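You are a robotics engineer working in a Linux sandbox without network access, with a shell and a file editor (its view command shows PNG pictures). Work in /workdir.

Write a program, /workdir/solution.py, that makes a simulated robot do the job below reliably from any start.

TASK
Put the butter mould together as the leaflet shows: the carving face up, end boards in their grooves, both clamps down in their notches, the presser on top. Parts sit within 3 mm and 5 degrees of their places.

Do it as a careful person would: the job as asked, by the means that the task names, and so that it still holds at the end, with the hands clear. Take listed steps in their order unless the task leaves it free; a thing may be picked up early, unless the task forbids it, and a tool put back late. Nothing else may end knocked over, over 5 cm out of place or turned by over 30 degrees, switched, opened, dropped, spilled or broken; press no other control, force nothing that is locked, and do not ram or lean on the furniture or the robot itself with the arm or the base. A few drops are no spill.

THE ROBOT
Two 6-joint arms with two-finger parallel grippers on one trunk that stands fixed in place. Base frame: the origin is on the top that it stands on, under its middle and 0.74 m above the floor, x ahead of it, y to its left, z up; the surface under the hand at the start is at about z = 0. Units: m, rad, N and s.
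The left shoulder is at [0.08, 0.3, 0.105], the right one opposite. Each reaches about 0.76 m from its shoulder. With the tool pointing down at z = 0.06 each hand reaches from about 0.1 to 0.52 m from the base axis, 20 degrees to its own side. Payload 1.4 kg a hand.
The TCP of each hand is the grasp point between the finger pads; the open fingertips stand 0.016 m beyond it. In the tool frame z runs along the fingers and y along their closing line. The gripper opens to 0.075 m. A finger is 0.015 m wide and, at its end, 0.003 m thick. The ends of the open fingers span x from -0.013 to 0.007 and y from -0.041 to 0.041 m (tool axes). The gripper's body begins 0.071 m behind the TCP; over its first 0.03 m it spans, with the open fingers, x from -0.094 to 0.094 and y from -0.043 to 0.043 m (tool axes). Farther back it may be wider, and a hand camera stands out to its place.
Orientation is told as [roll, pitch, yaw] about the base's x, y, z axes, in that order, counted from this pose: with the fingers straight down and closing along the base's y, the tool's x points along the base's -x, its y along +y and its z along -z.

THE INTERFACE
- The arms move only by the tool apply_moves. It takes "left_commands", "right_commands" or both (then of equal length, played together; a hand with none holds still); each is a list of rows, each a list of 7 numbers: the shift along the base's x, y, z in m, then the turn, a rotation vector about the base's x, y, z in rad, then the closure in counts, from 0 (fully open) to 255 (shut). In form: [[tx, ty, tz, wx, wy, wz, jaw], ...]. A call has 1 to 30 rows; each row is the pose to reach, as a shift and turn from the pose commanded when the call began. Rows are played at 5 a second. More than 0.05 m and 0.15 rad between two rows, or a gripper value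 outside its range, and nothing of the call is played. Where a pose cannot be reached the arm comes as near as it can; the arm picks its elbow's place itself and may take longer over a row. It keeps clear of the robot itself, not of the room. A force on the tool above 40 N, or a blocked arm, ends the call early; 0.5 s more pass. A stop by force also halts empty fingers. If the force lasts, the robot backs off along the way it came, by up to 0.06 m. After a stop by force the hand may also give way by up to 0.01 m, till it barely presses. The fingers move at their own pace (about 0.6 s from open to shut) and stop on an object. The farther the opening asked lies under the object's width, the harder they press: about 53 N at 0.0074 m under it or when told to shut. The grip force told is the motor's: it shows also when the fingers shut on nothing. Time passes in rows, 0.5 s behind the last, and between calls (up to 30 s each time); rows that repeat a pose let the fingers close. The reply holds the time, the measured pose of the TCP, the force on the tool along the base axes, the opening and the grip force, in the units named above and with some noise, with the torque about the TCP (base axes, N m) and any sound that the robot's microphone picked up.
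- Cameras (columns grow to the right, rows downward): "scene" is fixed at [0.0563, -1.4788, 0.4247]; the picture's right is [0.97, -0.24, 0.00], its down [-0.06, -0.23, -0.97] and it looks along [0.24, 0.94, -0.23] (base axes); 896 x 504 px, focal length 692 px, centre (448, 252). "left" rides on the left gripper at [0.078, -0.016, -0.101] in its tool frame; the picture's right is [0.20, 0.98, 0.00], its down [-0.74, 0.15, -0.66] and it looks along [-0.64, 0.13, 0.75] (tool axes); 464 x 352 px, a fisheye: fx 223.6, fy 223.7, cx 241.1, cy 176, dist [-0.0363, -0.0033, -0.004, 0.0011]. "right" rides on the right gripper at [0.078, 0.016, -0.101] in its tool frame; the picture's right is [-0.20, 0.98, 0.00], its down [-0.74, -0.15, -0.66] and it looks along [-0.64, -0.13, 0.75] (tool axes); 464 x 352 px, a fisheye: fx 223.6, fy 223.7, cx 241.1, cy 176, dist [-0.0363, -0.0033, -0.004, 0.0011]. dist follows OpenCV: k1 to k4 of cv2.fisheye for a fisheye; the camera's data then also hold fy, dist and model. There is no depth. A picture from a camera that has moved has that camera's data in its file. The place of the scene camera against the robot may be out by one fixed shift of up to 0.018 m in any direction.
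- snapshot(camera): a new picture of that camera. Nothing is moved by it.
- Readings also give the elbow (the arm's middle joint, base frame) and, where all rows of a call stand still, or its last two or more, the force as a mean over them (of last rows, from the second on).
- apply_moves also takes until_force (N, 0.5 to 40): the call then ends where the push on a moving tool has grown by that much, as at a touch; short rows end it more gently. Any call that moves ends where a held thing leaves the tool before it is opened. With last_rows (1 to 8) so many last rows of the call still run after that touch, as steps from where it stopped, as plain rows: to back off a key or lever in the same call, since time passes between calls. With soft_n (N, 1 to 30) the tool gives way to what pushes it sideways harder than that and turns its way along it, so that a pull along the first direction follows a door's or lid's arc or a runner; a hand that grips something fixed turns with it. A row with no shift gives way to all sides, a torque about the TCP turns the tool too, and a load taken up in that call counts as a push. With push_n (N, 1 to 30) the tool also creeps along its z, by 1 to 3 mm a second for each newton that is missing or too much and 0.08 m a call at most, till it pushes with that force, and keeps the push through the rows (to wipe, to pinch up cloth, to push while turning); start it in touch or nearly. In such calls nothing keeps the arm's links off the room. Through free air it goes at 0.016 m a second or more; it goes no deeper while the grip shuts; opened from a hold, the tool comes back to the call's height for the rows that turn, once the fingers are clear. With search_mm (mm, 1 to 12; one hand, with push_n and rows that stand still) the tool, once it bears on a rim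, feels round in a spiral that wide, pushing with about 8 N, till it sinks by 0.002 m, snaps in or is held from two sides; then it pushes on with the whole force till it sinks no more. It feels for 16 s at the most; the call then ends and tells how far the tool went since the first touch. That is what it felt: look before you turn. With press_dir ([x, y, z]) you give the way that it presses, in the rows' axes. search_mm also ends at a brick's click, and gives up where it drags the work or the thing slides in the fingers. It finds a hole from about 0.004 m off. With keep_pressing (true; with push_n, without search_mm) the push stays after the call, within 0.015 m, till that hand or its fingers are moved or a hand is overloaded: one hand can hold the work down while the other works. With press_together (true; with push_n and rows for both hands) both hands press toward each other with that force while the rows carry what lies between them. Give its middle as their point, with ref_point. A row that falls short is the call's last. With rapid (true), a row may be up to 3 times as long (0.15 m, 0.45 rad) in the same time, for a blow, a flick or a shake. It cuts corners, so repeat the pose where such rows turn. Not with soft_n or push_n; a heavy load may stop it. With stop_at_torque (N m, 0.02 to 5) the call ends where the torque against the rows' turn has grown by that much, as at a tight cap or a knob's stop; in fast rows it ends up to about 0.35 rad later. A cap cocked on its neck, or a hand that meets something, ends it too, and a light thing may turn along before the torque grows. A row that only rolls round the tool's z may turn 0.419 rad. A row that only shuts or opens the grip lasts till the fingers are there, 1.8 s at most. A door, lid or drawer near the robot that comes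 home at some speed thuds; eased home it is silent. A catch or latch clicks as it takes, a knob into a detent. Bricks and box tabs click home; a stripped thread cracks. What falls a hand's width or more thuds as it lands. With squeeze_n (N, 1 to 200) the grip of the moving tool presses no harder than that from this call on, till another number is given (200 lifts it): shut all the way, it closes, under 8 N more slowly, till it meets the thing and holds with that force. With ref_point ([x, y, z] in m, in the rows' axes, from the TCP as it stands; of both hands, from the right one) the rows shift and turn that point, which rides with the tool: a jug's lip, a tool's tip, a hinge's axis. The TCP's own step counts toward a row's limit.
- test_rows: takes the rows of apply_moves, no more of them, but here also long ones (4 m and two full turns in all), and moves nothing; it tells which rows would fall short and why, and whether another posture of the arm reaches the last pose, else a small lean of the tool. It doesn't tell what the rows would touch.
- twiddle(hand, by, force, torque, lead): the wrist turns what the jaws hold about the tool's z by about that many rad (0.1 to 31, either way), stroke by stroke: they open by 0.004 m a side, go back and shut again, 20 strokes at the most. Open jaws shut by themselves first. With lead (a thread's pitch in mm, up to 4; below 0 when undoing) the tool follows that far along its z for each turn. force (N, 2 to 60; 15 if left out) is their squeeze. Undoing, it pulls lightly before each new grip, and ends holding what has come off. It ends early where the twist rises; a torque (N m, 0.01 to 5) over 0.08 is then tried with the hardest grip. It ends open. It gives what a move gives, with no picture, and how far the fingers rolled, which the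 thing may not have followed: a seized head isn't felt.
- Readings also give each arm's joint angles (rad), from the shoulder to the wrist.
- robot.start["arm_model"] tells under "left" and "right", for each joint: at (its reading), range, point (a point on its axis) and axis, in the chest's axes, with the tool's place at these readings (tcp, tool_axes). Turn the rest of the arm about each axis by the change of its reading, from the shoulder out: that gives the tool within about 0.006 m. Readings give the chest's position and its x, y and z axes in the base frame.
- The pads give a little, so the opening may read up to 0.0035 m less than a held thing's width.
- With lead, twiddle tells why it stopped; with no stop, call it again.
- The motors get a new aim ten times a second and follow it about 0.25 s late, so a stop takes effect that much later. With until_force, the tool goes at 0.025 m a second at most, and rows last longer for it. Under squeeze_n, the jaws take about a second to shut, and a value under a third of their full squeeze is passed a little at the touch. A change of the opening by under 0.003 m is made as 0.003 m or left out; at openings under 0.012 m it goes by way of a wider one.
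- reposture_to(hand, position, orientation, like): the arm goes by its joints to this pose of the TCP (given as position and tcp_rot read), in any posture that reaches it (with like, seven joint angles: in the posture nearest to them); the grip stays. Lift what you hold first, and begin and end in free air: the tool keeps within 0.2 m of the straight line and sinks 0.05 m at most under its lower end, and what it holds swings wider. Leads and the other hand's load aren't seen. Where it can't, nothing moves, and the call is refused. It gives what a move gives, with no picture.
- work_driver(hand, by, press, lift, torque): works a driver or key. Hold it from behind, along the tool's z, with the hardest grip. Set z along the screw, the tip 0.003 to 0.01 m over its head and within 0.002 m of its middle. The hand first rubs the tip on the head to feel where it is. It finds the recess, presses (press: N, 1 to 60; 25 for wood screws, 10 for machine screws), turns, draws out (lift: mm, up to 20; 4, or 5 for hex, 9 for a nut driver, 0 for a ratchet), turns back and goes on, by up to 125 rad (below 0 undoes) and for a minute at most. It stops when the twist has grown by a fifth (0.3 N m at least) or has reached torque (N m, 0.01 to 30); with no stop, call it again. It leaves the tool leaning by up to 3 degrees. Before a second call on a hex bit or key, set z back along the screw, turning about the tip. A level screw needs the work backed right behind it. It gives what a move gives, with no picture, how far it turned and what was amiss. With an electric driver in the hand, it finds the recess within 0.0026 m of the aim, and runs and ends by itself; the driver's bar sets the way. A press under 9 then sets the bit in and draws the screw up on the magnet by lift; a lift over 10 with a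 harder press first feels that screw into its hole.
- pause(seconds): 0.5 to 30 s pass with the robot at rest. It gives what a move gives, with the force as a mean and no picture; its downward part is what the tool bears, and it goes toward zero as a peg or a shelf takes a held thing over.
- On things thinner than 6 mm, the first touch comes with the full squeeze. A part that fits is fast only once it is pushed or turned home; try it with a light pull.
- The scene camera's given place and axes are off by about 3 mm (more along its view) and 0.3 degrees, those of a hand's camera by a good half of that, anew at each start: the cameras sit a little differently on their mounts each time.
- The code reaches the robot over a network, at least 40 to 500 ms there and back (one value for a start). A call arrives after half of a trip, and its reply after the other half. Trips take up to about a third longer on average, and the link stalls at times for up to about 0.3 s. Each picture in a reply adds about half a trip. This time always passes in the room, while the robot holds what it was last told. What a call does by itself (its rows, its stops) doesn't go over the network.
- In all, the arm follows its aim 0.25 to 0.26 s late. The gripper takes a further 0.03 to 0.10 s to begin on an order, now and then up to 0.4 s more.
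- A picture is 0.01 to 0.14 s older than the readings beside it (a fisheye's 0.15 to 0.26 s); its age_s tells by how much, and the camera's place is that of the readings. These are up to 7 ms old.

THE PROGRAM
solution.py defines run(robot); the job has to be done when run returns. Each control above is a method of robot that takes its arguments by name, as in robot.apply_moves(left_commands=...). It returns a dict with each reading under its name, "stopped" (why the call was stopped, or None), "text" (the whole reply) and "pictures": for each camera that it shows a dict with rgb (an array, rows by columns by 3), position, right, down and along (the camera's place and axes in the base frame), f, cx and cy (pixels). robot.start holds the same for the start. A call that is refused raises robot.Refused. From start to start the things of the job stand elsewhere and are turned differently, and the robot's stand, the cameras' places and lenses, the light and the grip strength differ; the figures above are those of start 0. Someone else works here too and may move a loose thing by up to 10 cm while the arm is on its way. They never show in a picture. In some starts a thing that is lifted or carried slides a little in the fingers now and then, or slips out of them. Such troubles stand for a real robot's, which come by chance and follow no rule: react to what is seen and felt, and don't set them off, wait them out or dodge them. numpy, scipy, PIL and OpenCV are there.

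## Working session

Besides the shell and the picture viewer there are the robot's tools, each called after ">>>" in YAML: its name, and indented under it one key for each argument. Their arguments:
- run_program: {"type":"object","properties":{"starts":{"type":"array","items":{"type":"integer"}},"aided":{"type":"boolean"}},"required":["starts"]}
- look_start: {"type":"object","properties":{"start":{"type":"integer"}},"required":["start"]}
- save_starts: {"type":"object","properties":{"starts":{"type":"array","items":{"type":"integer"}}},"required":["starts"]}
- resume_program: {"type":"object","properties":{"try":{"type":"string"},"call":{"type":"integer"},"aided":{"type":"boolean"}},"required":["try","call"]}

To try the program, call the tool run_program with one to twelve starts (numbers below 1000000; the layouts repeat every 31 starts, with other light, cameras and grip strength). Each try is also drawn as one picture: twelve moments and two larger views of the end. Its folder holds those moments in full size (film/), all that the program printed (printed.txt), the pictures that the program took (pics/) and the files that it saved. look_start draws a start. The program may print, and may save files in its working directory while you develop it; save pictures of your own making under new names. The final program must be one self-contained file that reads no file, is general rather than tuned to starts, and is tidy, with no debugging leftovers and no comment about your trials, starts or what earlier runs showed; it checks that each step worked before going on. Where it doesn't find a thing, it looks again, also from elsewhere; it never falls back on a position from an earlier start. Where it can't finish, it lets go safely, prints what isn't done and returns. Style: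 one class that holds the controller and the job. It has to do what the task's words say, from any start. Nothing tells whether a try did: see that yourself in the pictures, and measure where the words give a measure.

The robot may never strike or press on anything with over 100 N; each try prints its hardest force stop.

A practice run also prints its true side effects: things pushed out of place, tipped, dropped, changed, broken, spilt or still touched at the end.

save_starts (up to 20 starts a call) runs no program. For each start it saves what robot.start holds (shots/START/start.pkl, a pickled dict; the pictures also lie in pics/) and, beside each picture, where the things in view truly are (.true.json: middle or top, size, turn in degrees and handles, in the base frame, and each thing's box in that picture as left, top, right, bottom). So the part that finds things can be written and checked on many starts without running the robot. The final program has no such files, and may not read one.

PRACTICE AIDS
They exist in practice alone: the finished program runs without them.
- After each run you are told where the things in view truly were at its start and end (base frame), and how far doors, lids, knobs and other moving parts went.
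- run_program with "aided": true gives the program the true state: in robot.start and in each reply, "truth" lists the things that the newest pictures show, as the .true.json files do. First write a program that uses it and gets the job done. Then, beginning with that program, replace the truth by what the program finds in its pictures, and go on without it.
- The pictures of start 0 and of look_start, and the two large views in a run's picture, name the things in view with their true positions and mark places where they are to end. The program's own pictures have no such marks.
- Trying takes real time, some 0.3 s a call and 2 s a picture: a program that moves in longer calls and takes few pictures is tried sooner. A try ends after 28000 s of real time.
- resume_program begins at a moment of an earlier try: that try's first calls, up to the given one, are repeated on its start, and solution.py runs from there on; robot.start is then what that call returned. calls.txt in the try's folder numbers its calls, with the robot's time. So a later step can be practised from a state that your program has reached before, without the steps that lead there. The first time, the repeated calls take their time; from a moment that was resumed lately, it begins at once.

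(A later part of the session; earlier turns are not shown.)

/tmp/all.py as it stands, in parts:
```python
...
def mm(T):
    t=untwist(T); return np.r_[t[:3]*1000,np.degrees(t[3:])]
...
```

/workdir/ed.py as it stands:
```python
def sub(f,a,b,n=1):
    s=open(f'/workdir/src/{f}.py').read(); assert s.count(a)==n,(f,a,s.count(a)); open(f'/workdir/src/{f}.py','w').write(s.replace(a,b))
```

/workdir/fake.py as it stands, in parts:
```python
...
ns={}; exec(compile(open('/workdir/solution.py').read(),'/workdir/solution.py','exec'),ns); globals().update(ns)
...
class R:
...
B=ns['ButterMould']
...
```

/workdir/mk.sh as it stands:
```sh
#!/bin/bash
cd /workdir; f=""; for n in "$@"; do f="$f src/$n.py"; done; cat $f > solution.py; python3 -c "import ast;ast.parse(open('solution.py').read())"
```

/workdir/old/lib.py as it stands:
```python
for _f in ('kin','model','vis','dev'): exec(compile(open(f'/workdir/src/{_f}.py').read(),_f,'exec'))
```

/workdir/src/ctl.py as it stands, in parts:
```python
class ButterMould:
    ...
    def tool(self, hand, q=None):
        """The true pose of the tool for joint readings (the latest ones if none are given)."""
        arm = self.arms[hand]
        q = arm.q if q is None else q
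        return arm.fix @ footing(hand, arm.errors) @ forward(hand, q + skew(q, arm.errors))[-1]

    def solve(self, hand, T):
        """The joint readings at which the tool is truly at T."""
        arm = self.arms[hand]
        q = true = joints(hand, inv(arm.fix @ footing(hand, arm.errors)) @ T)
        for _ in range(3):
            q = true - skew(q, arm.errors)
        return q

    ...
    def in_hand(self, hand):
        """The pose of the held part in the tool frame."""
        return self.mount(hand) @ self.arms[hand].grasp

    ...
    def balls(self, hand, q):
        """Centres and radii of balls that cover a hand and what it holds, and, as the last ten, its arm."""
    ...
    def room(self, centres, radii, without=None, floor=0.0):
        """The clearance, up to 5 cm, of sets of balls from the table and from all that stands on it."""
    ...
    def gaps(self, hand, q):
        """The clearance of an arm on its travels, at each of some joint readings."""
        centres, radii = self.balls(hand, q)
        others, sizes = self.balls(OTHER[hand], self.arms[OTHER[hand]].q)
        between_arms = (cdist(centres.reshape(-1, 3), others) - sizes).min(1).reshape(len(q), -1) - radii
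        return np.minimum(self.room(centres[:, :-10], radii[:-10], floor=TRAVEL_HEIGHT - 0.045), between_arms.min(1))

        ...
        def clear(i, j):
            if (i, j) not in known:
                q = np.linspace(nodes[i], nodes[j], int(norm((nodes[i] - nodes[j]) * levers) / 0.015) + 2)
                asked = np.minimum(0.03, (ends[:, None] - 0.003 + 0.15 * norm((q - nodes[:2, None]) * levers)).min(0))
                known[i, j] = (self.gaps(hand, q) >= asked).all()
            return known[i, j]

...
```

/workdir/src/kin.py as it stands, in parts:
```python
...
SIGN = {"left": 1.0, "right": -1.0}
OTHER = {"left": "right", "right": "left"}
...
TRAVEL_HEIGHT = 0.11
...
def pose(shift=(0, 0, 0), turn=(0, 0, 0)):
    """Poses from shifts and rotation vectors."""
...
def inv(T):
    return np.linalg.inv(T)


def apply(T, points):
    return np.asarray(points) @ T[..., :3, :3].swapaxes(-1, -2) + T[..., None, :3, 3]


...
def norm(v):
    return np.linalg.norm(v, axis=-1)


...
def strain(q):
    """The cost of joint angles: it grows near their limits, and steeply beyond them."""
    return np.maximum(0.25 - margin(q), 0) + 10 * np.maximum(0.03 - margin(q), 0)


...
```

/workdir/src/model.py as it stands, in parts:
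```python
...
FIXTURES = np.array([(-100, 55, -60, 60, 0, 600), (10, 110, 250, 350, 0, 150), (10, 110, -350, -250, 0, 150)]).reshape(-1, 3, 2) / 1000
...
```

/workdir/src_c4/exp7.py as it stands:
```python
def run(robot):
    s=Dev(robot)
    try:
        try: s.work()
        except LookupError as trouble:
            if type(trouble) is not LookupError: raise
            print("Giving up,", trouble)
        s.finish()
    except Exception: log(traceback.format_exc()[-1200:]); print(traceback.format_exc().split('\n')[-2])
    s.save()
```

```bash
cd /workdir && cat src/job.py src/main.py src/dev.py src/exp7.py src/exp8.py
```

```text
    # ---- choosing grips

    def gripping(self, thing):
        """The cost of each grip on a thing in itself; grips like those that have come to nothing cost more."""
        grips = GRIPS[thing.kind]
        return grips.cost + sum(0.15 * np.exp(-(apart(grips.tool, tool, 0.03 * np.eye(3)) / 0.02) ** 2) for tool in thing.tried)

    def taking(self, hand, thing):
        """The cost of each grip on a thing, as it lies, for one hand."""
        grips = GRIPS[thing.kind]
        T = thing.T @ way_in(grips)
        cost = self.gripping(thing) + strain(self.solve(hand, T)).max(0)
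        fair = cost < 1.5
        centres, radii = hand_balls(hand, grips.opening[fair])
        cost[fair] += 3 * cramp(self.room(apply(T[:, fair], centres), radii, thing).min(0))
        return np.where(fair, cost, np.inf)

    def lowering(self, hand, kind, T):
        """The cost for one hand of lowering a part till the tool is at poses T: for its joints, and for nearing the trunk."""
        centres, radii = hand_balls(hand, 0)
        trunk = box_gaps(apply(T, centres[radii > 0]), np.eye(4), FIXTURES[:1]) - radii[radii > 0]
        above = raised(T, PARTS[kind].entries[0] + 0.015)
        return np.maximum(strain(self.solve(hand, T)), strain(self.solve(hand, above))) + cramp(trunk.min(-1) + 0.008)

    def placing(self, hand, thing, seats, tools, width):
        """The cost for one hand of bringing a part to each of some seats, with the tool at each of some poses in the part's frame."""
        T = self.base.T @ seats[:, None] @ tools
        centres, radii = hand_balls(hand, width)
        return self.lowering(hand, thing.kind, T) + cramp(self.room(apply(T, centres), radii, thing))

    def seating(self, hand, thing, seats):
        """The cost of each grip for bringing a part to the best of some seats."""
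        grips = GRIPS[thing.kind]
        cost = np.full(len(grips), np.inf)
        cost[grips.top] = self.placing(hand, thing, seats, grips.tool[grips.top], grips.width[grips.top]).min(0)
        return cost

    def receiving(self, giver, thing, tool, width, seats):
        """The cost of each grip by which the other hand may take a part from a hand that holds it with its tool at a pose."""
        grips = GRIPS[thing.kind]
        centres, radii = hand_balls(giver, width + np.array([0, PARTS[thing.kind].leave]))
        own, sizes = hand_balls(OTHER[giver], grips.opening[grips.top])
        own = apply(way_in(grips[grips.top]), own)
        gap = (cdist(own.reshape(-1, 3), apply(tool, centres).reshape(-1, 3)) - np.tile(radii, 2)).min(1).reshape(own.shape[:-1]) - sizes
        cost = self.gripping(thing) + np.minimum(self.seating(OTHER[giver], thing, seats), np.where(grips.top, 0.6, np.inf))
        cost[grips.top] += cramp(gap.min((0, 2)) - 0.014)
        return np.where(grips.top, cost, np.inf)

    def choose(self, thing, seats):
        """The cheapest way to bring a part to one of some seats, at once or by way of the other hand: cost, hand and grip."""
        grips, ways = GRIPS[thing.kind], []
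        take = {hand: self.taking(hand, thing) for hand in SIGN}
        for hand in SIGN:
            cost = take[hand] + self.seating(hand, thing, seats)
            ways.append((cost.min(), hand, grips[cost.argmin()]))
        if min(way[0] for way in ways) > 0.9:
            for hand in SIGN:
                for i in np.argsort(take[hand])[:30:2]:
                    onward = self.receiving(hand, thing, grips.tool[i], grips.width[i], seats).min()
                    ways.append((take[hand][i] + 0.9 + min(onward, 1 + 0.5 * (not grips.top[i])), hand, grips[i]))
        return min(ways, key=lambda way: way[0])

    def open_seats(self, kind):
        """The seats of a kind of part that are still empty."""
        places = [t.place[:3, 3] for t in self.firm_on(self.base) if t.kind == kind]
        return [seat for seat in STEPS[kind] if all(norm(seat[0, :3, 3] - place) > 0.01 for place in places)]

    def unseated(self, kind):
        return [t for t in self.all(kind) if t not in self.firm_on(self.base)]

    # ---- taking hold and letting go

    def take(self, hand, thing, grip):
        """Grips a thing where it is seen just before."""
        arm, planned = self.arms[hand], thing.T

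        def before(distance):
            return thing.T @ pose(grip.way * distance) @ grip.tool

        def target():
            then, now = strain(self.solve(hand, np.array([planned, thing.T])[:, None] @ way_in(grip))).max(1)
            if apart(planned, thing.T, SHAPES[thing.kind].corners) > 0.025 or now > max(then + 0.1, 0.35):
                raise RuntimeError(f"the {thing.kind} lies otherwise than was thought")
            return before(grip.depth + 0.015)

        arm.jaw = 255 * (1 - grip.opening / FULL_OPEN)
        self.approach(hand, thing, target)
        thing.tried.append(grip.tool)
        back = target()
        self.settle(hand, before(grip.depth + 0.004), 0.002, 2)
        way = self.solve(hand, between(before(grip.depth + 0.004), before(0), 6))
        self.play(hand, self.shake(way, 6, 1.2, 1.2) + self.shake(way[-1], 6, 1.6) + [way[-1]])
        self.trace("at grip", hand, before(0))
        if self.off(hand, before(0)) > 0.005:
            self.play(hand, self.line(hand, back))
            raise RuntimeError(f"the fingers met something on their way to the {thing.kind}")
        self.play(hand, [way[-1]] * 4, 0)
        self.trace("gripped", hand, before(0))
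        if abs(arm.width - grip.width + 0.001) > 0.004:
            self.play(hand, [way[-1]] * 3, grip.opening)
            self.play(hand, self.line(hand, back))
            raise RuntimeError(f"the fingers did not close on the {thing.kind}")
        # The pads square the part up and centre it; along them it stays where it was.
        slip = untwist(inv(before(0)) @ self.tool(hand)) * (1, 0, 1, 0, 1, 0)
        if self.holder(thing):
            self.let_go(OTHER[hand])
        if thing.home is not None:
            thing.home.touched = True
        thing.home, thing.place, arm.held, arm.grip = None, None, thing, grip
        arm.grasp = arm.anchor = inv(grip.tool @ twist(slip) @ self.mount(hand))

    def let_go(self, hand):
        """Opens a hand and draws it away from its part."""
        arm = self.arms[hand]
        thing, grip = arm.held, arm.grip
        away = pose(thing.T[:3, :3] @ grip.way * (grip.depth + 0.018)) @ self.tool(hand)
        arm.held, arm.bias, thing.touched = None, np.zeros(6), True
        self.play(hand, [arm.q] * 3, grip.width + PARTS[thing.kind].leave)
        self.play(hand, self.line(hand, away) + [self.solve(hand, away)])

    def lift(self, hand):
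        """Draws a part that was just gripped straight up, slowly, out of whatever holds it."""
        up = raised(self.tool(hand, self.arms[hand].goal), self.arms[hand].grip.depth * 0.4 + 0.015)
        self.play(hand, self.line(hand, up, 0.007))

    def hand_over(self, giver, grip):
        """Has the other hand take the held part by a grip, in the air between the arms."""
        taker, thing, count = OTHER[giver], self.arms[giver].held, 30000
        T = pose(self.rng.uniform((0.22, -0.1, 0.2), (0.38, 0.1, 0.33), (count, 3)), Rotation.random(count, self.rng).as_rotvec())
        given, taken = self.solve(giver, T @ inv(self.in_hand(giver))), self.solve(taker, T[:, None] @ way_in(grip))
        cost = strain(given) + strain(taken).max(1) + 0.03 * (norm(given - self.arms[giver].q) + norm(taken[:, 0] - self.arms[taker].q))
        best = np.argsort(cost)[:100]
        (own, radii), (others, sizes) = self.balls(giver, given[best]), self.balls(taker, taken[best, 0])
        arms_apart = np.minimum((norm(own[:, -10:, None] - others[:, None]) - sizes).min((1, 2)) - radii[-1],
                                (norm(others[:, -10:, None] - own[:, None]) - radii).min((1, 2)) - sizes[-1])
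        clear = np.min([arms_apart, self.gaps(giver, given[best]), self.room(others[:, :-10], sizes[:-10], floor=TRAVEL_HEIGHT - 0.04)], 0)
        cost = cost[best] + cramp(clear - 0.04)
        self.trace(f"== hand over {cost.min():.2f} {untwist(T[best[cost.argmin()]])} grip {untwist(grip.tool @ TOOL_DOWN)}")
        if cost.min() > 1.5:
            raise RuntimeError(f"the hands cannot meet at the {thing.kind}")
        self.travel(giver, given[best[cost.argmin()]])
        self.look(giver, thing)
        self.take(taker, thing, grip)

    def lay_down(self, hand, seats):
        """Sets the held part on a free bit of table, if it can be upright and where a hand can bring it to a seat."""
        thing, count = self.arms[hand].held, 3000
        shape, grips = SHAPES[thing.kind], GRIPS[thing.kind]
        x, y, yaw = self.rng.uniform((0.15, -0.5, -np.pi), (0.45, 0.5, np.pi), (count, 3)).T
        T = flat(x, y, 0, yaw) @ np.where(np.arange(count)[:, None, None] % 2, np.eye(4), CUBE[self.rng.integers(len(CUBE), size=count)])
        T = raised(T, -apply(T, shape.corners)[..., 2].min(1))
        q = self.solve(hand, raised(T, np.array([[0.0], [0.03]])) @ inv(self.in_hand(hand)))
        cost = strain(q).max(0) + 1.5 * (T[:, 2, 2] < 0.9)
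        best = np.argsort(cost)[:300]
        centres, radii = self.balls(hand, q[0, best])
        cost = cost[best] + cramp(self.room(centres[:, :-10] + (0, 0, 0.02), radii[:-10], floor=-0.05) - 0.02)
        cost += cramp(self.room(centres[:, :-10] + (0, 0, 0.004), radii[:-10]))
        top = grips.top & (grips.cost < 0.1)
        cost += np.min([(strain(self.solve(h, T[best, None] @ grips.tool[top])) + self.seating(h, thing, seats)[top]).min(1) for h in SIGN], 0).clip(0, 1)
        T = T[best[cost.argmin()]]
        way = self.ascent(hand, self.solve(hand, raised(T, 0.015) @ inv(self.in_hand(hand))))[::-1]
        self.travel(hand, way[0])
        self.play(hand, way + way[-1:])
        self.look(hand, thing)
        down = self.line(hand, raised(T, -0.004) @ inv(self.in_hand(hand)), 0.002)
        self.play(hand, self.shake(np.array(down), len(down), 1.4, 1.4) + down[-1:])
        self.let_go(hand)

    # ---- the steps

    def base_room(self, T):
        """The clearance of the base's rim if it lay at these poses."""
        rim = SHAPES["base"].skin
        return self.room(apply(T, rim[rim[:, 2] < 0.003] + (0, 0, 0.003)), 0.0, self.base, floor=-1.0)

    def base_spots(self):
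        """Poses for the base, clear of other things, with the cost of bringing all parts there; the cheapest first."""
        x, y, yaw = np.array(list(product(np.arange(0.19, 0.32, 0.02), np.arange(-0.12, 0.2, 0.02), np.radians(np.arange(-90, 90, 15))))).T
        spots = flat(x, y, 0, yaw)
        spots = np.r_[self.base.T[None], spots[self.base_room(spots) > 0.02]]
        total = np.where(np.arange(len(spots)), 0.1, 0.0)
        for kind, seats in STEPS.items():
            grips, things = GRIPS[kind], self.all(kind)
            table = np.full((len(things), len(seats), len(spots)), 1.5)
            for hand in SIGN:
                take = np.array([np.where(grips.top, self.taking(hand, t), np.inf) for t in things])
                some = np.argsort(take.min(0))[:60:2]
                some = some[take.min(0)[some] < 1]
                for j, seat in enumerate(seats * (len(some) > 0)):
                    put = self.lowering(hand, kind, spots[:, None, None] @ seat[:, None] @ grips.tool[some]).min(1)
                    table[:, j] = np.minimum(table[:, j], (take[:, None, some] + put).min(-1))
            total += np.minimum(np.trace(table), np.trace(table[::-1]))
        order = np.argsort(total)
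        return spots[order], total[order]

    def bring_base(self):
        """Slides the base, with the fingertips in its slots, to where both hands can work on it."""
        base, grips, ways = self.base, GRIPS["base"], []
        take, least = {hand: self.taking(hand, base) for hand in SIGN}, min(0.01, self.base_room(base.T) - 0.001)
        for spot, cost in zip(*self.base_spots()):
            if ways and cost > min(way[0] for way in ways):
                break
            if np.allclose(spot, base.T):
                ways.append((cost, None, None, None))
                break
            for goal, detour in product((spot, spot @ HALF_TURN), range(8)):
                middle = pose(self.rng.normal(size=3) * (0.03, 0.04, 0) * (detour > 0)) @ between(base.T, goal, 2)[0]
                middle = middle @ flat(0, 0, 0, self.rng.normal() * 0.4 * (detour > 0))
                path = np.r_[between(base.T, middle, 8), between(middle, goal, 8)]
                if abs(untwist(inv(base.T) @ goal)[5]) < 2.2 and self.base_room(path).min() > least:
                    for hand in SIGN:
                        grip_cost = take[hand] + strain(self.solve(hand, path[:, None] @ grips.tool)).max(0)
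                        ways.append((cost + max(grip_cost.min() - 0.15, 0), hand, grips[grip_cost.argmin()], path))
                    break
        cost, hand, grip, path = min(ways, key=lambda way: way[0])
        self.trace(f"== base {hand} cost {cost:.2f} to {None if hand is None else untwist(path[-1])}")
        if hand is not None:
            self.park(OTHER[hand])
            self.take(hand, base, grip)
            way = list(self.solve(hand, path @ grip.tool))
            try:
                self.play(hand, way + self.shake(way[-1], 6) + way[-1:])
            finally:
                if self.holder(base):
                    self.let_go(hand)
                base.T = flat(*base.T[:2, 3], 0, yaw_of(base.T))
            self.look(hand, base)
        self.base_spot = base.T

    def seat_pose(self, kind, seat):
        """Where a part is to go in the room; end boards and clamps go by where the sides truly stand."""
        sides = [inv(self.base.T) @ t.T for t in self.firm_on(self.base) if t.kind == "side"]
        if kind in ("end", "clamp") and len(sides) == 2:
            tops = [apply(S, [(seat[0, 3] * np.sign(S[0, 0]), 0, 0.068)])[0] for S in sides]
            across = (tops[0] - tops[1]) * np.sign((tops[0] - tops[1]) @ seat[:3, 0])
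            seat = flat(*np.mean(tops, 0)[:2], seat[2, 3], np.arctan2(across[1], across[0]))
        return self.base.T @ seat

    def put(self, hand, seat):
        """Lowers the held part into a seat, lets go, and sees whether it sits there."""
        arm = self.arms[hand]
        thing, part = arm.held, PARTS[arm.held.kind]

        def at(height, offer=(0, 0)):
            return raised(self.seat_pose(thing.kind, seat) @ pose((*offer, 0)), height) @ inv(self.in_hand(hand))

        def height():
            return (thing.T - self.seat_pose(thing.kind, seat))[2, 3]

        def line_up(height, offer):
            for _ in range(3):
                self.settle(hand, at(height, offer), 0.0008, 3)
                self.look(hand, self.base)
                self.trace("hover", hand, at(0))
                if self.off(hand, at(height, offer)) < 0.004:
                    break

        def sink(start, end, rows, offer=(0, 0)):
            way = self.solve(hand, between(at(start, offer), at(end, offer), rows))
            self.base.touched = True
            self.play(hand, self.shake(way, rows, 1.4, 1.4) + self.shake(way[-1], 4, 1.4) + [way[-1]])
            self.trace(f"sunk to {end:.3f}", hand, at(0))

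        first = part.entries[0] + part.hover
        self.approach(hand, self.base, lambda: at(first + 0.011 + 3 * part.aside, (0, -part.aside)))
        self.play(hand, self.line(hand, at(first + 0.004, (0, -part.aside)), 0.005))
        for entry in part.entries:
            for offer in OFFERS:
                line_up(entry + part.hover, offer)
                sink(entry + part.hover, max(entry - 0.008, -0.003), 10 + round(1000 * part.hover), offer)
                if height() < entry - 0.003:
                    break
                arm.bias *= 0.5
            else:
                self.lay_down(hand, seat[None])
                raise RuntimeError(f"the {thing.kind} does not enter its seat")
        for press in (0.004, 0.004, 0.006, 0.008):
            sink(height(), -press, int(max(height(), 0) / 0.003) + 5)
            self.look(hand, self.base)
            self.trace("pressed", hand, at(0))
            if height() < 0.002 and self.off(hand, at(0)) < 0.004:
                break
        else:
            # Well within its guides, a part may be let go to settle by itself.
            if height() > max(part.entries[-1] - 0.005, 0.005) and not thing.failures:
                raise RuntimeError(f"the {thing.kind} does not go home")
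        self.let_go(hand)
        thing.T, thing.home, self.base.touched = self.seat_pose(thing.kind, seat), self.base, True
        self.look(hand, thing)
        self.trace(f"seated {thing.kind} {thing.place is not None} {untwist(inv(self.base.T @ seat) @ thing.T) * np.r_[[1000] * 3, [57.3] * 3]}")
        if thing.place is None:
            raise RuntimeError(f"the {thing.kind} does not sit in its seat")

    def fetch(self, kind):
        """Picks up the next part of a kind: rather one that lies in the way, is easy to take and is near its hand."""
        things, seats = self.unseated(kind), self.open_seats(kind)
        table = [[(*self.choose(thing, seat), thing, seat) for seat in seats] for thing in things]
        pairings = ([table[i][(i + k) % len(seats)] for i in range(len(seats))] for k in range(len(seats)))
        ways = min(pairings, key=lambda ways: sum(min(way[0], 5) for way in ways))
        ranks = [cost + 0.3 * t.failures - 2 * (t.home is self.base) - (t.place is None) + 3 * norm(t.T[:2, 3] - (0.06, 0.3 * SIGN[hand]))
                 for cost, hand, _, t, _ in ways]
        cost, hand, grip, thing, seat = ways[np.argmin(ranks)]
        self.trace(f"== {kind} {hand} cost {cost:.2f} grip {untwist(grip.tool @ TOOL_DOWN)} {grip.opening:.3f}")
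        self.task = (thing, seat)
        if cost > 4:
            self.lose(thing)
            raise RuntimeError(f"no hand can get at the {kind}")
        self.park(OTHER[hand])
        self.take(hand, thing, grip)
        self.lift(hand)

    def deliver(self, hand):
        """Brings the held part to its seat, or on to the other hand, or to where that one can fetch it."""
        arm, (thing, seat) = self.arms[hand], self.task
        self.park(OTHER[hand])
        cost = self.placing(hand, thing, seat, inv(self.in_hand(hand)), arm.width)[:, 0]
        if arm.grip.top and cost.min() < 0.8:
            return self.put(hand, seat[cost.argmin()])
        cost = self.receiving(hand, thing, inv(self.in_hand(hand)), arm.width, seat)
        if cost.min() < 1.2:
            return self.hand_over(hand, GRIPS[thing.kind][cost.argmin()])
        self.lay_down(hand, seat)
        thing.failures += 1

    def undone(self):
        """The kinds of part that are not all seated, in the leaflet's order."""
        return [kind for kind in STEPS if self.open_seats(kind)]

    def step(self):
        """Does the next thing that the state of the work asks for."""
        loaded = [hand for hand, arm in self.arms.items() if arm.held is not None]
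        if self.missing():
            self.find()
        elif loaded:
            self.deliver(loaded[0])
        elif not self.firm_on(self.base) and (self.base_spot is None or apart(self.base_spot, self.base.T, SHAPES["base"].corners) > 0.03):
            self.task = (self.base, None)
            self.bring_base()
        else:
            self.fetch(self.undone()[0])

    def work(self):
        """Works till the mould is together and is seen to be so, or till a part has failed too often."""
        for _ in range(10 * PATIENCE):
            if max(t.failures for t in self.things) >= PATIENCE:
                return
            try:
                if self.undone() or self.missing():
                    self.step()
                else:
                    self.survey(self.base.T[:2, 3])
                    if not self.undone() and not self.missing():
                        return
            except (RuntimeError, self.robot.Refused) as trouble:
                print("Trying again, as", trouble)
                self.trace(f"TROUBLE {trouble}")
                self.task[0].failures += 1

    def finish(self):
        """Sets down what is still held, draws both hands clear and tells how the job stands."""
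        for hand, arm in self.arms.items():
            for _ in range(3):
                try:
                    if arm.held is not None:
                        self.lay_down(hand, STEPS[arm.held.kind][0])
                    self.park(hand)
                except (RuntimeError, self.robot.Refused) as trouble:
                    print("Trouble in clearing away:", trouble)
        print("Not done, not in place: " + ", ".join(self.undone()) if self.undone() else "The butter mould is together.")


def run(robot):
    job = ButterMould(robot)
    try:
        job.work()
    finally:
        job.finish()


import pickle, json, time, traceback, os
np.set_printoptions(precision=2,suppress=True,linewidth=200)
KIND={'butter mould base':'base','grooved mould side':'side','mould end board':'end','mould clamp':'clamp','carved print plate':'plate','butter presser':'presser','mould side board':'rack','mould presser board':'tray'}
def mm(T):
    t=untwist(T); return np.r_[t[:3]*1000,np.degrees(t[3:])]
LOG=[]
def log(*a):
    LOG.append(' '.join(str(x) for x in a))
class Counted:
    def __init__(s,robot): s.r=robot; s.n=0; s.start=robot.start; s.Refused=robot.Refused; s.last=robot.start; s.pics=0; s.t=0; s.truth=None; s.known=[]
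    def __getattr__(s,name):
        def call(**kw):
            s.n+=1
            if name=='snapshot': s.pics+=1
            r=getattr(s.r,name)(**kw)
            if 'truth' in r and name=='snapshot':
                tr=r['truth']; s.truth=tr['things'] if isinstance(tr,dict) else tr
                for t in s.truth:
                    key=(t['name'],np.array([*t['centre'],t.get('tilt',0)/500]))
                    if not any(k==key[0] and np.abs(v-key[1]).max()<0.004 for k,v in s.known):
                        s.known.append(key); log('   truth',KIND.get(t['name'],t['name']),(np.array(t['centre'])*1000).round(),'yaw',t.get('yaw'),'tilt',t.get('tilt'))
            if 't' in r: s.t=r['t']; s.last=r
            if r.get('stopped'): log('   STOP',s.n,r['stopped'],[r[h+'_position'] for h in SIGN])
            odd=[k for k in r if 'reach' in k or 'sound' in k or 'short' in k or 'hear' in k]
            if odd: log('   ODD',s.n,[(k,r[k]) for k in odd])
            return r
        return call
class Dev(ButterMould):
    quiet=False
    def __init__(s,robot):
        super().__init__(Counted(robot)); s.record=[]; s.nview=0; s.views=[]
    def state(s):
        return pickle.dumps({k:v for k,v in s.__dict__.items() if k not in('robot','record','views','arms')}|dict(arms=s.arms))
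    def snap(s,hand):
        v=super().snap(hand); s.nview+=1; v['n']=s.nview; v['call']=s.robot.n; v['width']=s.arms[hand].width; v['mount']=s.mount(hand); v['truth']=s.robot.truth
        lens={h:a.lens for h,a in s.arms.items()}
        for a in s.arms.values(): a.lens={k:x for k,x in a.lens.items() if k!='rgb'}
        s.views.append({k:x for k,x in v.items() if k!='image'}|dict(state=s.state()))
        for h,a in s.arms.items(): a.lens=lens[h]
        return v
    def discover_landmark(s,*a):
        s.quiet=True; super().discover_landmark(*a); s.quiet=False
    def discover_part(s,*a):
        s.quiet=True; super().discover_part(*a); s.quiet=False
    def saw(s,view,bodies,result,what):
        txt='none' if result is None else ' '.join(f"{b['kind']}:{m:.2f}/{c:.0f}" for b,m,c in zip(bodies,result['match'],result['cover']))
        if result is not None: txt+=f" s {result['score']:.1f} d {mm(inv(view['C'])@result['C']) if what=='camera' else mm(inv(bodies[0]['T'])@result['T'][0])}"
        if not s.quiet: log(f"  fit {len(s.record)} pic {view['n']} call {view['call']} {view['hand']}",txt)
        s.record.append(dict(n=view['n'],res=None if result is None else dict(edges=dict(uv=result['edges']['uv'].astype(np.float32)),near=result['near']),text=txt))
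    def trace(s,text,hand=None,T=None):
        if hand is None: return log(text,'@',s.robot.n)
        a=s.arms[hand]; G=s.in_hand(hand) if a.held is not None else np.eye(4)
        r=s.robot.last
        log(' ',text,'@',s.robot.n,mm(inv(T@G)@s.tool(hand)@G),'w',a.width,'F',r.get(hand+'_force'),'bias',np.degrees(a.bias).round(1))
    def save(s):
        log('calls',s.robot.n,'pics',s.robot.pics,'t',s.robot.t,'cpu',round(time.process_time()))
        for h,a in s.arms.items(): log(h,'foot',mm(twist(a.errors[:6])),'off',np.degrees(a.errors[6:12]),'sag',a.errors[12:16]*1000,'mount',mm(twist(a.errors[16:])))
        open('log.txt','w').write('\n'.join(LOG)+'\n'); pickle.dump(dict(fits=s.record,views=s.views),open('record.pkl','wb'))
def run(robot):
    s=Dev(robot)
    try:
        s.work()
        s.finish()
    except Exception: log(traceback.format_exc()[-1200:]); print(traceback.format_exc().split('\n')[-2])
    s.save()
class Dropper(Dev):
    def __init__(s,robot):
        super().__init__(robot); s.dice=np.random.default_rng(int(robot.start['pictures']['left']['rgb'].sum()))
        s.drops=list(s.dice.choice(['plate','side','side','end','end','clamp','clamp','presser'],2,replace=False)); log('DROPS',s.drops)
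    def travel(s,hand,goal):
        a=s.arms[hand]
        if a.held is not None and a.held.kind in s.drops and s.dice.random()<(0.6 if len(s.unseated(a.held.kind))>1 else 1):
            s.drops.remove(a.held.kind); f=float(np.clip(s.dice.uniform(-.3,1.15),0,1)); rise=s.ascent(hand,a.goal)
            q=rise[-1]*(1-f)+goal*f; way=rise+([q] if f else [])
            if f==0: way=rise[:max(1,len(rise)//2)]
            s.play(hand,way); log('DROP',a.held.kind,round(f,2),mm(a.held.T))
            s.play(hand,way[-1:]*3,min(a.width+0.008,0.075)); s.play(hand,way[-1:]*3,0)
        super().travel(hand,goal)
def run(robot):
    s=Dropper(robot)
    try:
        s.work()
        s.finish()
    except Exception: log(traceback.format_exc()[-1200:]); print(traceback.format_exc().split('\n')[-2])
    s.save()
```

```bash
cd /workdir && cat lib.py t6.py fake.py; cat /tmp/t.py; cat brief.py
```

```text
import sys,glob,pickle,time
exec(compile(''.join(open(f'/workdir/src/{_f}.py').read() for _f in ('kin','model','vis','srch','ctl','see','job','dev')),'/tmp/all.py','exec'))
open('/tmp/all.py','w').write(''.join(open(f'/workdir/src/{_f}.py').read() for _f in ('kin','model','vis','srch','ctl','see','job','dev')))
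exec(open('/workdir/src/tools.py').read())
exec(open('lib.py').read())
for d in sorted(glob.glob('runs/'+sys.argv[1]))[int(sys.argv[2])::2]:
    run=d.split('/')[-1]; n=int(run.split('start')[1]); R=pickle.load(open(d+'/record.pkl','rb'))
    first=int([l for l in open(d+'/log.txt') if l.startswith('== ')][0].split('@')[1]); out=[]
    old=[l.split()[1]+'@'+l.split()[-1] for l in open(d+'/log.txt') if l.startswith('FOUND') and int(l.split()[-1])<=first]
    for v in R['views']:
        if v['call']>first or v['n'] in range(9,15): continue
        s,_=restore(run,v['n']); lost=[t for t in s.things if t.lost]; LOG.clear()
        s.study(s.snap(v['hand']),s.lookouts[-1][3:])
        for t in lost:
            if not t.lost:
                b=[b for b in layout(n) if b['kind']==t.kind][0]; e=mm(inv(b['T'])@t.T)
                out.append(f"{t.kind}@{v['call']}({norm(e[:3]):.0f},{np.degrees(np.arccos(t.T[2,2])):.0f})")
    print(run,'old',' '.join(old),'\n      new',' '.join(out),flush=True)
# offline smoke test: ideal arms, blank pictures, perception replaced by the start's truth
import sys,pickle,json
ns={}; exec(compile(open('/workdir/solution.py').read(),'/workdir/solution.py','exec'),ns); globals().update(ns)
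N=int(sys.argv[1]); MODE=sys.argv[2] if len(sys.argv)>2 else ''
TR={}
for c in ('scene','left','right'):
    for t in json.load(open(f'/workdir/shots/{N}/pics/000_{c}.true.json'))['things']: TR[(t['name'],tuple(t['centre']))]=t
class R:
    Refused=type('Refused',(Exception,),{})
    def __init__(s,n):
        s.start=pickle.load(open(f'/workdir/shots/{n}/start.pkl','rb'))
        s.T={h:forward(h,read_joints(s.start,h))[-1] for h in SIGN}; s.w={h:.075 for h in SIGN}; s.t=0; s.obj={h:0 for h in SIGN}
    def reply(s):
        r=dict(stopped=None,text='',t=s.t)
        for h,T in s.T.items():
            q=joints(h,T);g=SIGN[h];j=(q-(0,0,0,0,np.pi/2*(1-g),0))*(-g,1,1,1,g,-g)
            r.update({h+'_position':T[:3,3],h+'_tcp_rot':Rotation.from_matrix((T@TOOL_DOWN)[:3,:3]).as_euler('xyz'),h+'_width':s.w[h],h+'_joint angles':np.insert(j,2,0),h+'_force':[0,0,0]})
        return r
    def reposture_to(s,hand,position,orientation):
        s.T[hand]=pose(position,Rotation.from_euler('xyz',orientation).as_rotvec())@TOOL_DOWN; return s.reply()
    def apply_moves(s,**kw):
        for h in SIGN:
            rows=kw.get(h+'_commands')
            if rows:
                rows=np.array(rows);d=np.diff(np.r_[np.zeros((1,7)),rows],axis=0)
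                assert len(rows)<=30 and norm(d[:,:3]).max()<=.05 and norm(d[:,3:6]).max()<=.15,(d,)
                Ts=pose(turn=rows[:,3:6])@s.T[h];Ts[:,:3,3]=s.T[h][:3,3]+rows[:,:3]; m=margin(joints(h,Ts)).min()
                if m<-0.01: log('LIMIT',h,round(m,2))
                s.T[h]=Ts[-1];s.w[h]=max(s.obj[h],.075*(1-rows[-1,6]/255)) if rows[-1,6]==255 else .075*(1-rows[-1,6]/255);s.t+=len(rows)*.2+.5
        return s.reply()
    def snapshot(s,camera):
        p=dict(s.start['pictures'][camera]);p['rgb']=p['rgb']*0+100;return dict(pictures={camera:p})
B=ns['ButterMould']
def survey(s,spot):
    if not s.missing(): return
    for k in (*LANDMARKS,'plate','presser'):
        t=[t for t in TR.values() if KIND.get(t['name'])==k][0]; m=s.all(k)[0]
        T=flat(*t['centre'][:2],0 if k in LANDMARKS else 0.008,np.radians(t['yaw']))
        if k in LANDMARKS: s.move(m,T); m.lost=False
        else: s.rest(m,T)
        m.seen=True
    for t in s.things: t.seen=True
    s.scenery=(s.all('tray')[0].T,BESIDE_TRAY)
    if MODE:
        rng=np.random.default_rng(N)
        for k in MODE.split(','):
            t=s.all(k)[0]; sh=SHAPES[k]
            while True:
                T=flat(rng.uniform(.2,.38),rng.uniform(-.3,.3),0,rng.uniform(0,6.3))@CUBE[rng.integers(24)]; T=raised(T,-apply(T,sh.corners)[:,2].min())
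                if np.abs(T[2,:3])@sh.size<sh.size.min()+.001 and s.room(apply(T,sh.skin)+(0,0,.001),0.,t,floor=-1)>.01: break
            s.rest(t,T); log('dropped',k,mm(T))
def look(s,hand,thing):
    if thing.kind not in LANDMARKS and not s.holder(thing): s.rest(thing,thing.T)
if 'exp6' not in MODE: B.survey=survey; B.look=look
_take=B.take
def take(s,hand,thing,grip):
    s.robot.r.obj[hand]=grip.width-.0005; return _take(s,hand,thing,grip)
B.take=take
_put=B.put
_play=B.play
def play(s,hand,way,opening=None):
    a=s.arms[hand]; way=np.array(way)
    if a.held is not None and a.held.kind!='base' and s.task[1] is not None:
        P=s.tool(hand,way)@s.in_hand(hand); z=s.task[1][0][2,3]
        if norm((P[-1]-s.base.T@s.task[1][0])[:2,3])<.01: way=s.solve(hand,raised(s.tool(hand,way),np.maximum(z-P[:,2,3],0)))
    return _play(s,hand,way,opening)
B.play=play
def logp(*a):
    t=' '.join(str(x) for x in a); print(t[:170],flush=True)
ns['log']=log=logp
import os;os.makedirs('/tmp/fk',exist_ok=True);os.chdir('/tmp/fk')
ns['run'](R(N))
exec(open('/workdir/lib.py').read())
for k,g in GRIPS.items(): print(k,len(g),g.top.sum(),np.unique(g.width.round(4)))
for run,n in (('015_start73',64),('015_start73',68),('015_start73',70),('015_start73',71),('015_start78',66)):
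    s,v=restore(run,n); LOG.clear()
    for t in s.things: t.tried=[]; t.sought=0
    s.study(s.snap(v['hand']),s.lookouts[-1][3:]); print(run,n,'\n'.join(l for l in LOG if 'fit' not in l))
import sys,glob,re
for d in sorted(glob.glob('/workdir/runs/'+sys.argv[1])):
    out=[];hov=pr=0
    for l in open(d+'/log.txt'):
        l=l.rstrip()
        if l.startswith('== '): out.append('|'+' '.join(l.split()[1:3]));hov=pr=0
        elif l.startswith('  hover'): hov+=1
        elif l.startswith('  pressed'): pr+=1
        elif l.startswith('seated'):
            v=[abs(float(x)) for x in re.search(r'\[(.*)\]',l).group(1).split()]
            out.append(f"h{hov}p{pr}{'' if 'True' in l else ' NOT'}({max(v[:3]):.1f},{max(v[3:]):.1f})")
        elif l.startswith('  slid'):
            v=[float(x) for x in re.search(r'\[(.*)\]',l).group(1).split()]; out.append(f"slid({max(v[:3],key=abs):.0f},{max(v[3:],key=abs):.0f})")
        elif l.startswith('DROP '): out.append('\n   '+' '.join(l.split()[:3]))
        elif l.startswith('TROUBLE'): out.append('\n   !'+l[8:])
        elif 'STOP' in l or 'Error' in l: out.append('\n   '+l.strip()[:110])
        elif l.startswith('FOUND') and any(o.startswith('|') for o in out): out.append('FOUND '+l.split()[1])
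        elif l.startswith('calls'): out.append('| '+' '.join(l.split()[:4]+l.split()[6:]))
    print(d.split('/')[-1],' '.join(out))
```

```bash
cd /workdir && python3 - <<'E'
from ed import sub
sub('ctl','def room(self, centres, radii, without=None, floor=0.0):','def room(self, centres, radii, without=None, floor=0.0, fixtures=FIXTURES):')
sub('ctl','for box in FIXTURES] + [self.scenery]','for box in fixtures] + [self.scenery]')
sub('see','room = self.room(apply(found.T, shape.skin), 0.0, thing)','room = self.room(apply(found.T, shape.skin), 0.0, thing, fixtures=())')
E
cat src/tools.py; time python3 /tmp/t.py
```

```text
def truth_bodies(things):
    return [dict(kind=KIND[t['name']],T=flat(t['centre'][0],t['centre'][1],t['foot_top_z'][0],np.radians(t['yaw'])),tilt=t['tilt']) for t in things if t['name'] in KIND]
def draw(view,res,k=2,crop=(0,260),text=''):
    im=cv2.resize(view['pic']['rgb'][...,::-1],None,fx=k,fy=k,interpolation=cv2.INTER_CUBIC)
    im=(255*(im/255.)**0.75).astype(np.uint8)
    cs,_=cv2.findContours(cv2.resize(view['mask'],None,fx=k,fy=k,interpolation=cv2.INTER_NEAREST),cv2.RETR_LIST,cv2.CHAIN_APPROX_NONE)
    cv2.drawContours(im,cs,-1,(255,128,128),1)
    for res in (res if isinstance(res,list) else [res]):
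      if res:
        for uv,n in zip(res['edges']['uv'],res['near']):
            p=np.round(((uv[[1,3]]+.5)*k-.5)*16).astype(int).tolist()
            cv2.line(im,tuple(p[0]),tuple(p[1]),(0,255,0) if n>0.3 else (0,255,255) if n>0.12 else (0,0,255),1,cv2.LINE_AA,4)
    im=im[int(crop[0]*k):int(crop[1]*k)].copy()
    for j,t in enumerate(text.split('\n')): cv2.putText(im,t,(5,18+18*j),0,0.5,(255,255,255),1,cv2.LINE_AA)
    return im
def sheet(ims,name,cols=2):
    ims=list(ims)
    while len(ims)%cols: ims.append(ims[0]*0)
    cv2.imwrite(name,np.vstack([np.hstack(ims[r:r+cols]) for r in range(0,len(ims),cols)]))
def outline(im,view,kind,T,k,col):
    S=SHAPES[kind]; P=inv(view['C'])@T
    for a,b in zip(project(view['pic'],apply(P,S.mid-S.half)),project(view['pic'],apply(P,S.mid+S.half))):
        cv2.line(im,tuple(np.round(((a+.5)*k-.5)*16).astype(int).tolist()),tuple(np.round(((b+.5)*k-.5)*16).astype(int).tolist()),col,1,cv2.LINE_AA,4)
class Replay:
    Refused=type('Refused',(Exception,),{})
    def __init__(s,n): s.start=pickle.load(open(f'/workdir/shots/{n%31}/start.pkl','rb')); s.pic=None
    def snapshot(s,camera): return dict(pictures={camera:s.pic})
def restore(run,n):
    """Dev object in the state in which picture n of a run was taken, and that view."""
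    R=pickle.load(open(glob.glob(f'/workdir/runs/{run}')[0]+'/record.pkl','rb')); v=[v for v in R['views'] if v['n']==n][0]
    s=Dev(Replay(int(run.split('start')[1]))); lens={h:a.lens for h,a in s.arms.items()}
    s.__dict__.update(pickle.loads(v['state'])); s.robot.r.pic=v['pic']
    for h,a in s.arms.items(): a.lens['rgb']=lens[h]['rgb']
    return s,v
def layout(n):
    TR={}
    for c in ('scene','left','right'):
        for t in json.load(open(f'/workdir/shots/{n%31}/pics/000_{c}.true.json'))['things']: TR[(t['name'],tuple(t['centre']))]=t
    return truth_bodies(TR.values())
base 128 120 [0.06]
plate 2400 300 [0.02 0.06]
side 1108 276 [0.01 0.07]
end 3900 192 [0.01 0.06 0.07]
clamp 1676 160 [0.01 0.02]
presser 1256 240 [0.02 0.03]
015_start73 64   clamp? match 0.71 cover 32 score 9 colour 0.72 room 4 @ 1
  clamp? match 0.66 cover 33 score 8 colour 0.75 room -4 @ 1
  clamp? match 0.60 cover 19 score 2 colour 0.75 room -1 @ 1
  clamp? match 0.52 cover 13 score -0 colour 0.76 room 8 @ 1
  clamp? match 0.27 cover 22 score -7 colour -0.69 room 50 @ 1
no clamp [ 206.03 -125.11  132.78    0.61   -0.25   50.9 ] @ 1
015_start73 68   clamp? match 0.90 cover 28 score 14 colour 0.28 room 1 @ 1
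FOUND clamp [  97.98 -209.08    8.    -52.18   85.86  -92.1 ] @ 1
015_start73 70   clamp? match 0.83 cover 20 score 11 colour 0.62 room 1 @ 1
FOUND clamp [ 101.51 -195.05   41.16  -91.5    73.57 -119.44] @ 1
015_start73 71   clamp? match 0.99 cover 25 score 22 colour 0.99 room -3 @ 1
FOUND clamp [  98.95 -208.71    4.28   75.81   47.17   48.09] @ 1
015_start78 66   clamp? match 0.97 cover 34 score 26 colour 1.00 room 3 @ 1
FOUND clamp [ 285.09 -397.11   24.52   91.43  -34.94  -32.32] @ 1
real	0m10.090s
user	0m12.933s
sys	0m0.710s
```

```bash
cd /workdir && ./mk.sh kin model vis srch ctl see job dev exp7 && for a in "3" "14 plate,side" "9 end,clamp" "20 presser,clamp"; do echo "--- $a"; timeout 250 python3 fake.py $a | grep -E "^==|TROUBLE|LIMIT|calls|Error|dropped|Not done|together|Trace" | cut -c1-110; done
```

```text
--- 3
== base right cost 0.33 to [0.19 0.   0.   0.   0.   3.14] @ 0
== plate right cost 0.10 grip [0.   0.   0.02 0.   0.   3.14] 0.069 @ 13
== side left cost 0.00 grip [0.   0.   0.05 0.   0.   3.14] 0.036 @ 27
== side left cost 0.00 grip [0.   0.   0.05 0.   0.   0.  ] 0.036 @ 43
== end left cost 0.03 grip [ 0.   -0.    0.04  0.27 -0.    3.13] 0.034 @ 57
== end left cost 0.03 grip [-0.    0.    0.04  0.   -0.17  0.  ] 0.034 @ 72
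== clamp right cost 0.04 grip [-0.    0.    0.05  0.   -0.26  0.  ] 0.034 @ 86
== clamp right cost 0.03 grip [-0.    0.    0.05  0.   -0.17  0.  ] 0.034 @ 105
== presser right cost 0.03 grip [-0.   -0.    0.05  0.09 -0.16  1.04] 0.055 @ 123
The butter mould is together.
calls 138 pics 0 t 354.2000000000004 cpu 11
--- 14 plate,side
dropped plate [ 364.13   51.18    0.     -0.     -0.   -171.52]
dropped side [236.4  121.3    6.5   80.97 -46.62 -46.62]
== base right cost 1.90 to [ 0.19 -0.08  0.    0.    0.   -0.26] @ 0
== plate left cost 0.10 grip [0.   0.   0.02 0.   0.   3.14] 0.069 @ 13
== side left cost 1.15 grip [ 0.    0.01  0.03 -1.57  0.14 -0.14] 0.075 @ 28
== hand over 0.19 [ 0.34 -0.06  0.22  0.54 -0.78  1.51] grip [-0.03  0.    0.05  0.    0.    3.14] @ 34
TROUBLE there is no clear way for the left arm @ 43
TROUBLE there is no clear way for the left arm @ 43
TROUBLE there is no clear way for the left arm @ 43
TROUBLE there is no clear way for the left arm @ 43
TROUBLE there is no clear way for the left arm @ 43
TROUBLE there is no clear way for the left arm @ 43
TROUBLE there is no clear way for the left arm @ 43
TROUBLE there is no clear way for the left arm @ 43
TROUBLE there is no clear way for the left arm @ 43
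TROUBLE there is no clear way for the left arm @ 43
Not done, not in place: side, end, clamp, presser
calls 49 pics 0 t 118.89999999999996 cpu 43
--- 9 end,clamp
dropped end [309.03  43.13   5.    60.41  81.57  81.57]
dropped clamp [ 213.27 -126.17    6.    -76.29  -57.02   57.02]
== base left cost 3.63 to [0.19 0.12 0.   0.   0.   0.79] @ 0
== plate right cost 0.11 grip [ 0.   -0.    0.02  0.27 -0.    3.13] 0.069 @ 14
== side left cost 0.02 grip [-0.    0.    0.05  0.   -0.09  0.  ] 0.036 @ 31
== side left cost 0.05 grip [-0.01  0.    0.05  0.   -0.35  0.  ] 0.036 @ 47
== end right cost 1.06 grip [-0.    0.01  0.02 -1.4  -1.4  -1.07] 0.075 @ 63
== hand over 0.08 [ 0.26  0.    0.32 -0.34  1.43  2.24] grip [ 0.01 -0.    0.04  0.14 -0.    3.14] @ 71
== end left cost 0.28 grip [ 0.   -0.    0.04  1.07 -0.    2.95] 0.034 @ 89
== clamp right cost 1.12 grip [ 0.02 -0.01  0.04  1.57  0.07  0.07] 0.043 @ 105
== hand over 0.15 [ 0.24  0.1   0.21 -0.68 -0.57  0.17] grip [-0.01  0.    0.05  0.14 -0.    3.14] @ 113
== clamp left cost 0.03 grip [-0.    0.    0.05  0.   -0.17  0.  ] 0.034 @ 134
== presser right cost 0.05 grip [-0.   -0.    0.05  0.18 -0.32  1.04] 0.055 @ 150
The butter mould is together.
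calls 168 pics 0 t 433.0000000000004 cpu 21
--- 20 presser,clamp
dropped presser [238.66  78.7    0.     0.     0.    11.53]
dropped clamp [215.83 262.04   6.   -78.93 -51.45  51.45]
== base None cost 3.58 to None @ 0
== plate left cost 0.13 grip [-0.01  0.    0.02  0.   -0.52  0.  ] 0.069 @ 0
== side left cost 0.01 grip [-0.    0.    0.05  0.   -0.09  0.  ] 0.036 @ 20
== side left cost 1.54 grip [-0.05  0.    0.05 -0.14  0.    3.14] 0.036 @ 34
LIMIT left -0.07
LIMIT left -0.07
LIMIT left -0.08
LIMIT left -0.07
LIMIT left -0.07
LIMIT left -0.07
LIMIT left -0.07
== end left cost 0.09 grip [ 0.   -0.    0.04  0.27 -0.    3.13] 0.034 @ 48
== end left cost 0.20 grip [ 0.01 -0.    0.04  0.55 -0.    3.09] 0.034 @ 63
== clamp left cost 1.17 grip [-0.01 -0.01  0.04  0.    2.22 -2.22] 0.044 @ 79
== hand over 0.12 [ 0.35 -0.06  0.29  0.51  0.54 -2.23] grip [ 0.02 -0.    0.05  1.07 -0.    2.95] @ 85
== clamp left cost 0.27 grip [-0.    0.    0.05  0.   -0.17  0.  ] 0.034 @ 105
== presser left cost 0.03 grip [-0.    0.    0.05  0.   -0.17  0.  ] 0.055 @ 124
The butter mould is together.
calls 140 pics 0 t 358.40000000000026 cpu 20
```

```bash
cd /workdir && cat > /tmp/dbg.py <<'E'
import sys
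src=open('/workdir/fake.py').read().replace("ns['run'](R(N))","")
exec(src)
_route=B.route
def route(s,hand,start,goal):
    try: return _route(s,hand,start,goal)
    except RuntimeError:
        print('start',start,'goal',goal,'ends',s.gaps(hand,np.array([start,goal])))
        for h in SIGN: print(h,mm(s.tool(h)),s.arms[h].width,s.arms[h].held is not None, s.tool(h)[:3,2])
        q=np.linspace(start,goal,20); print(s.gaps(hand,q)*1000)
        c,r=s.balls(hand,start[None]); o,z=s.balls(OTHER[hand],s.arms[OTHER[hand]].q)
        d=cdist(c[0],o)-z-r[:,None]; i,j=np.unravel_index(d.argmin(),d.shape); print(i,j,d.shape,d.min())
        sys.exit()
B.route=route
ns['run'](R(N))
E
python3 /tmp/dbg.py 14 plate,side | tail -12
```

```text
seated plate True [ 0.  0.  0.  0.  0. -0.] @ 28
== side left cost 1.15 grip [ 0.    0.01  0.03 -1.57  0.14 -0.14] 0.075 @ 28
  at grip @ 32 [-0.  0.  0.  0. -0. -0.] w 0.075 F [0, 0, 0] bias [ 0.  0. -0.  0.  0.  0.]
  gripped @ 33 [-0.  0.  0.  0. -0. -0.] w 0.0675 F [0, 0, 0] bias [ 0.  0. -0.  0.  0.  0.]
== hand over 0.19 [ 0.34 -0.06  0.22  0.54 -0.78  1.51] grip [-0.03  0.    0.05  0.    0.    3.14] @ 34
  at grip @ 40 [ 0. -0.  0.  0.  0.  0.] w 0.03600000000000001 F [0, 0, 0] bias [ 0.  0. -0.  0. -0.  0.]
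  gripped @ 41 [ 0. -0.  0.  0.  0.  0.] w 0.012500000000000022 F [0, 0, 0] bias [ 0.  0. -0.  0. -0.  0.]
start [-1.35  0.06  2.2  -0.77  2.78 -0.65] goal [ 0.6  -0.5   1.9   1.1   1.57  0.  ] ends [0.01 0.05]
left [295.98 -80.37 234.9  -25.98  86.94 -38.63] 0.075 False [ 0.99 -0.14  0.03]
right [ 336.93 -110.32  229.8   -98.73 -103.74  -53.71] 0.012500000000000022 True [ 0.12  0.74 -0.66]
[ 14.06   9.08   8.33   2.52 -11.44  15.8   47.59  50.    50.    50.    50.    50.    50.    50.    50.    50.    50.    50.    50.    50.  ]
40 44 (82, 207) 0.014058109139282406
```

```bash
cd /workdir && python3 - <<'E'
from ed import sub
sub('ctl','''        def clear(i, j):
            if (i, j) not in known:
                q = np.linspace(nodes[i], nodes[j], int(norm((nodes[i] - nodes[j]) * levers) / 0.015) + 2)
                asked = np.minimum(0.03, (ends''','''        def clear(i, j, wanted):
            if (i, j) not in known:
                q = np.linspace(nodes[i], nodes[j], int(norm((nodes[i] - nodes[j]) * levers) / 0.015) + 2)
                asked = np.minimum(wanted, (ends''')
sub('ctl','''        if clear(0, 1):
            return []
        for spread in (0.12, 0.25, 0.5):''','''        if clear(0, 1, 0.03):
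            return []
        for wanted, spread in product((0.03, 0.01), (0.12, 0.25, 0.5)):''')
sub('ctl','q[self.gaps(hand, q) > 0.035][:100]','q[self.gaps(hand, q) > wanted + 0.005][:100]')
sub('ctl','clear(0, i) and clear(j, 1) and clear(i, j):','clear(0, i, wanted) and clear(j, 1, wanted) and clear(i, j, wanted):')
sub('job','''        cost = strain(given) + strain(taken).max(1) + 0.03 *''','''        gone = self.solve(giver, T @ pose(0.08 * self.arms[giver].grip.way) @ inv(self.in_hand(giver)))
        cost = strain(given) + strain(gone) + strain(taken).max(1)
        cost += 0.03 *''')
sub('job','''        clear = np.min([arms_apart, self.gaps(giver, given[best]), self.room(others[:, :-10], sizes[:-10], floor=TRAVEL_HEIGHT - 0.04)], 0)''',
'''        clear = np.min([arms_apart, self.gaps(giver, given[best]), self.gaps(giver, gone[best]),
                        self.room(others[:, :-10], sizes[:-10], floor=TRAVEL_HEIGHT - 0.04)], 0)''')
E
./mk.sh kin model vis srch ctl see job dev exp7
cat > /tmp/many.sh <<'E'
#!/bin/bash
# args: list of "N:kinds"
for a in "$@"; do n=${a%%:*}; k=${a#*:}; o=$(timeout 280 python3 /workdir/fake.py $n $k 2>&1); echo "$a $(echo "$o" | grep -c 'hand over') ho, $(echo "$o" | grep -c LIMIT) lim | $(echo "$o" | grep -E 'TROUBLE|Error' | cut -c1-70| sed 's/@.*//' | sort | uniq -c | tr '\n' ';') $(echo "$o" | grep -E 'together|Not done|^calls' | tr '\n' ' ')"; done
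E
chmod +x /tmp/many.sh; (/tmp/many.sh 14:plate,side 1:side,end 2:side,clamp 5:end,clamp 6:side,presser 7:plate,end 8:side,clamp 10:side,end > /tmp/m1.txt &  /tmp/many.sh 11:side,end 12:plate,clamp 13:side,presser 15:side,end 16:end,clamp 17:plate,side 18:side,clamp 19:presser,end > /tmp/m2.txt; wait); cat /tmp/m1.txt /tmp/m2.txt
```

```text
14:plate,side 1 ho, 0 lim |  The butter mould is together. calls 154 pics 0 t 390.60000000000036 cpu 17 
1:side,end 2 ho, 0 lim |  The butter mould is together. calls 171 pics 0 t 438.5000000000004 cpu 33 
2:side,clamp 2 ho, 0 lim |  The butter mould is together. calls 164 pics 0 t 414.80000000000047 cpu 22 
5:end,clamp 2 ho, 0 lim |  The butter mould is together. calls 167 pics 0 t 420.7000000000004 cpu 26 
6:side,presser 10 ho, 0 lim |       1 TROUBLE no hand can get at the presser ; Not done, not in place: plate, side, presser calls 350 pics 0 t 864.6 cpu 74 
7:plate,end 1 ho, 0 lim |  The butter mould is together. calls 158 pics 0 t 399.4000000000004 cpu 17 
8:side,clamp 2 ho, 0 lim |  The butter mould is together. calls 157 pics 0 t 392.30000000000035 cpu 23 
10:side,end 2 ho, 0 lim |  The butter mould is together. calls 171 pics 0 t 439.30000000000035 cpu 28 
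11:side,end 5 ho, 0 lim |       3 TROUBLE the hands cannot meet at the side ; The butter mould is together. calls 158 pics 0 t 401.0000000000002 cpu 29 
12:plate,clamp 2 ho, 0 lim |  The butter mould is together. calls 166 pics 0 t 429.40000000000043 cpu 19 
13:side,presser 1 ho, 0 lim |  The butter mould is together. calls 148 pics 0 t 371.80000000000035 cpu 26 
15:side,end 2 ho, 0 lim |  The butter mould is together. calls 181 pics 0 t 461.1000000000005 cpu 29 
16:end,clamp 2 ho, 0 lim |  The butter mould is together. calls 156 pics 0 t 391.8000000000005 cpu 26 
17:plate,side 1 ho, 0 lim |  The butter mould is together. calls 160 pics 0 t 405.0000000000004 cpu 20 
18:side,clamp 2 ho, 0 lim |  The butter mould is together. calls 168 pics 0 t 427.80000000000047 cpu 26 
19:presser,end 1 ho, 0 lim |       1 TROUBLE no hand can get at the presser ; Not done, not in place: plate, end, presser calls 253 pics 0 t 625.9000000000008 cpu 69 
```

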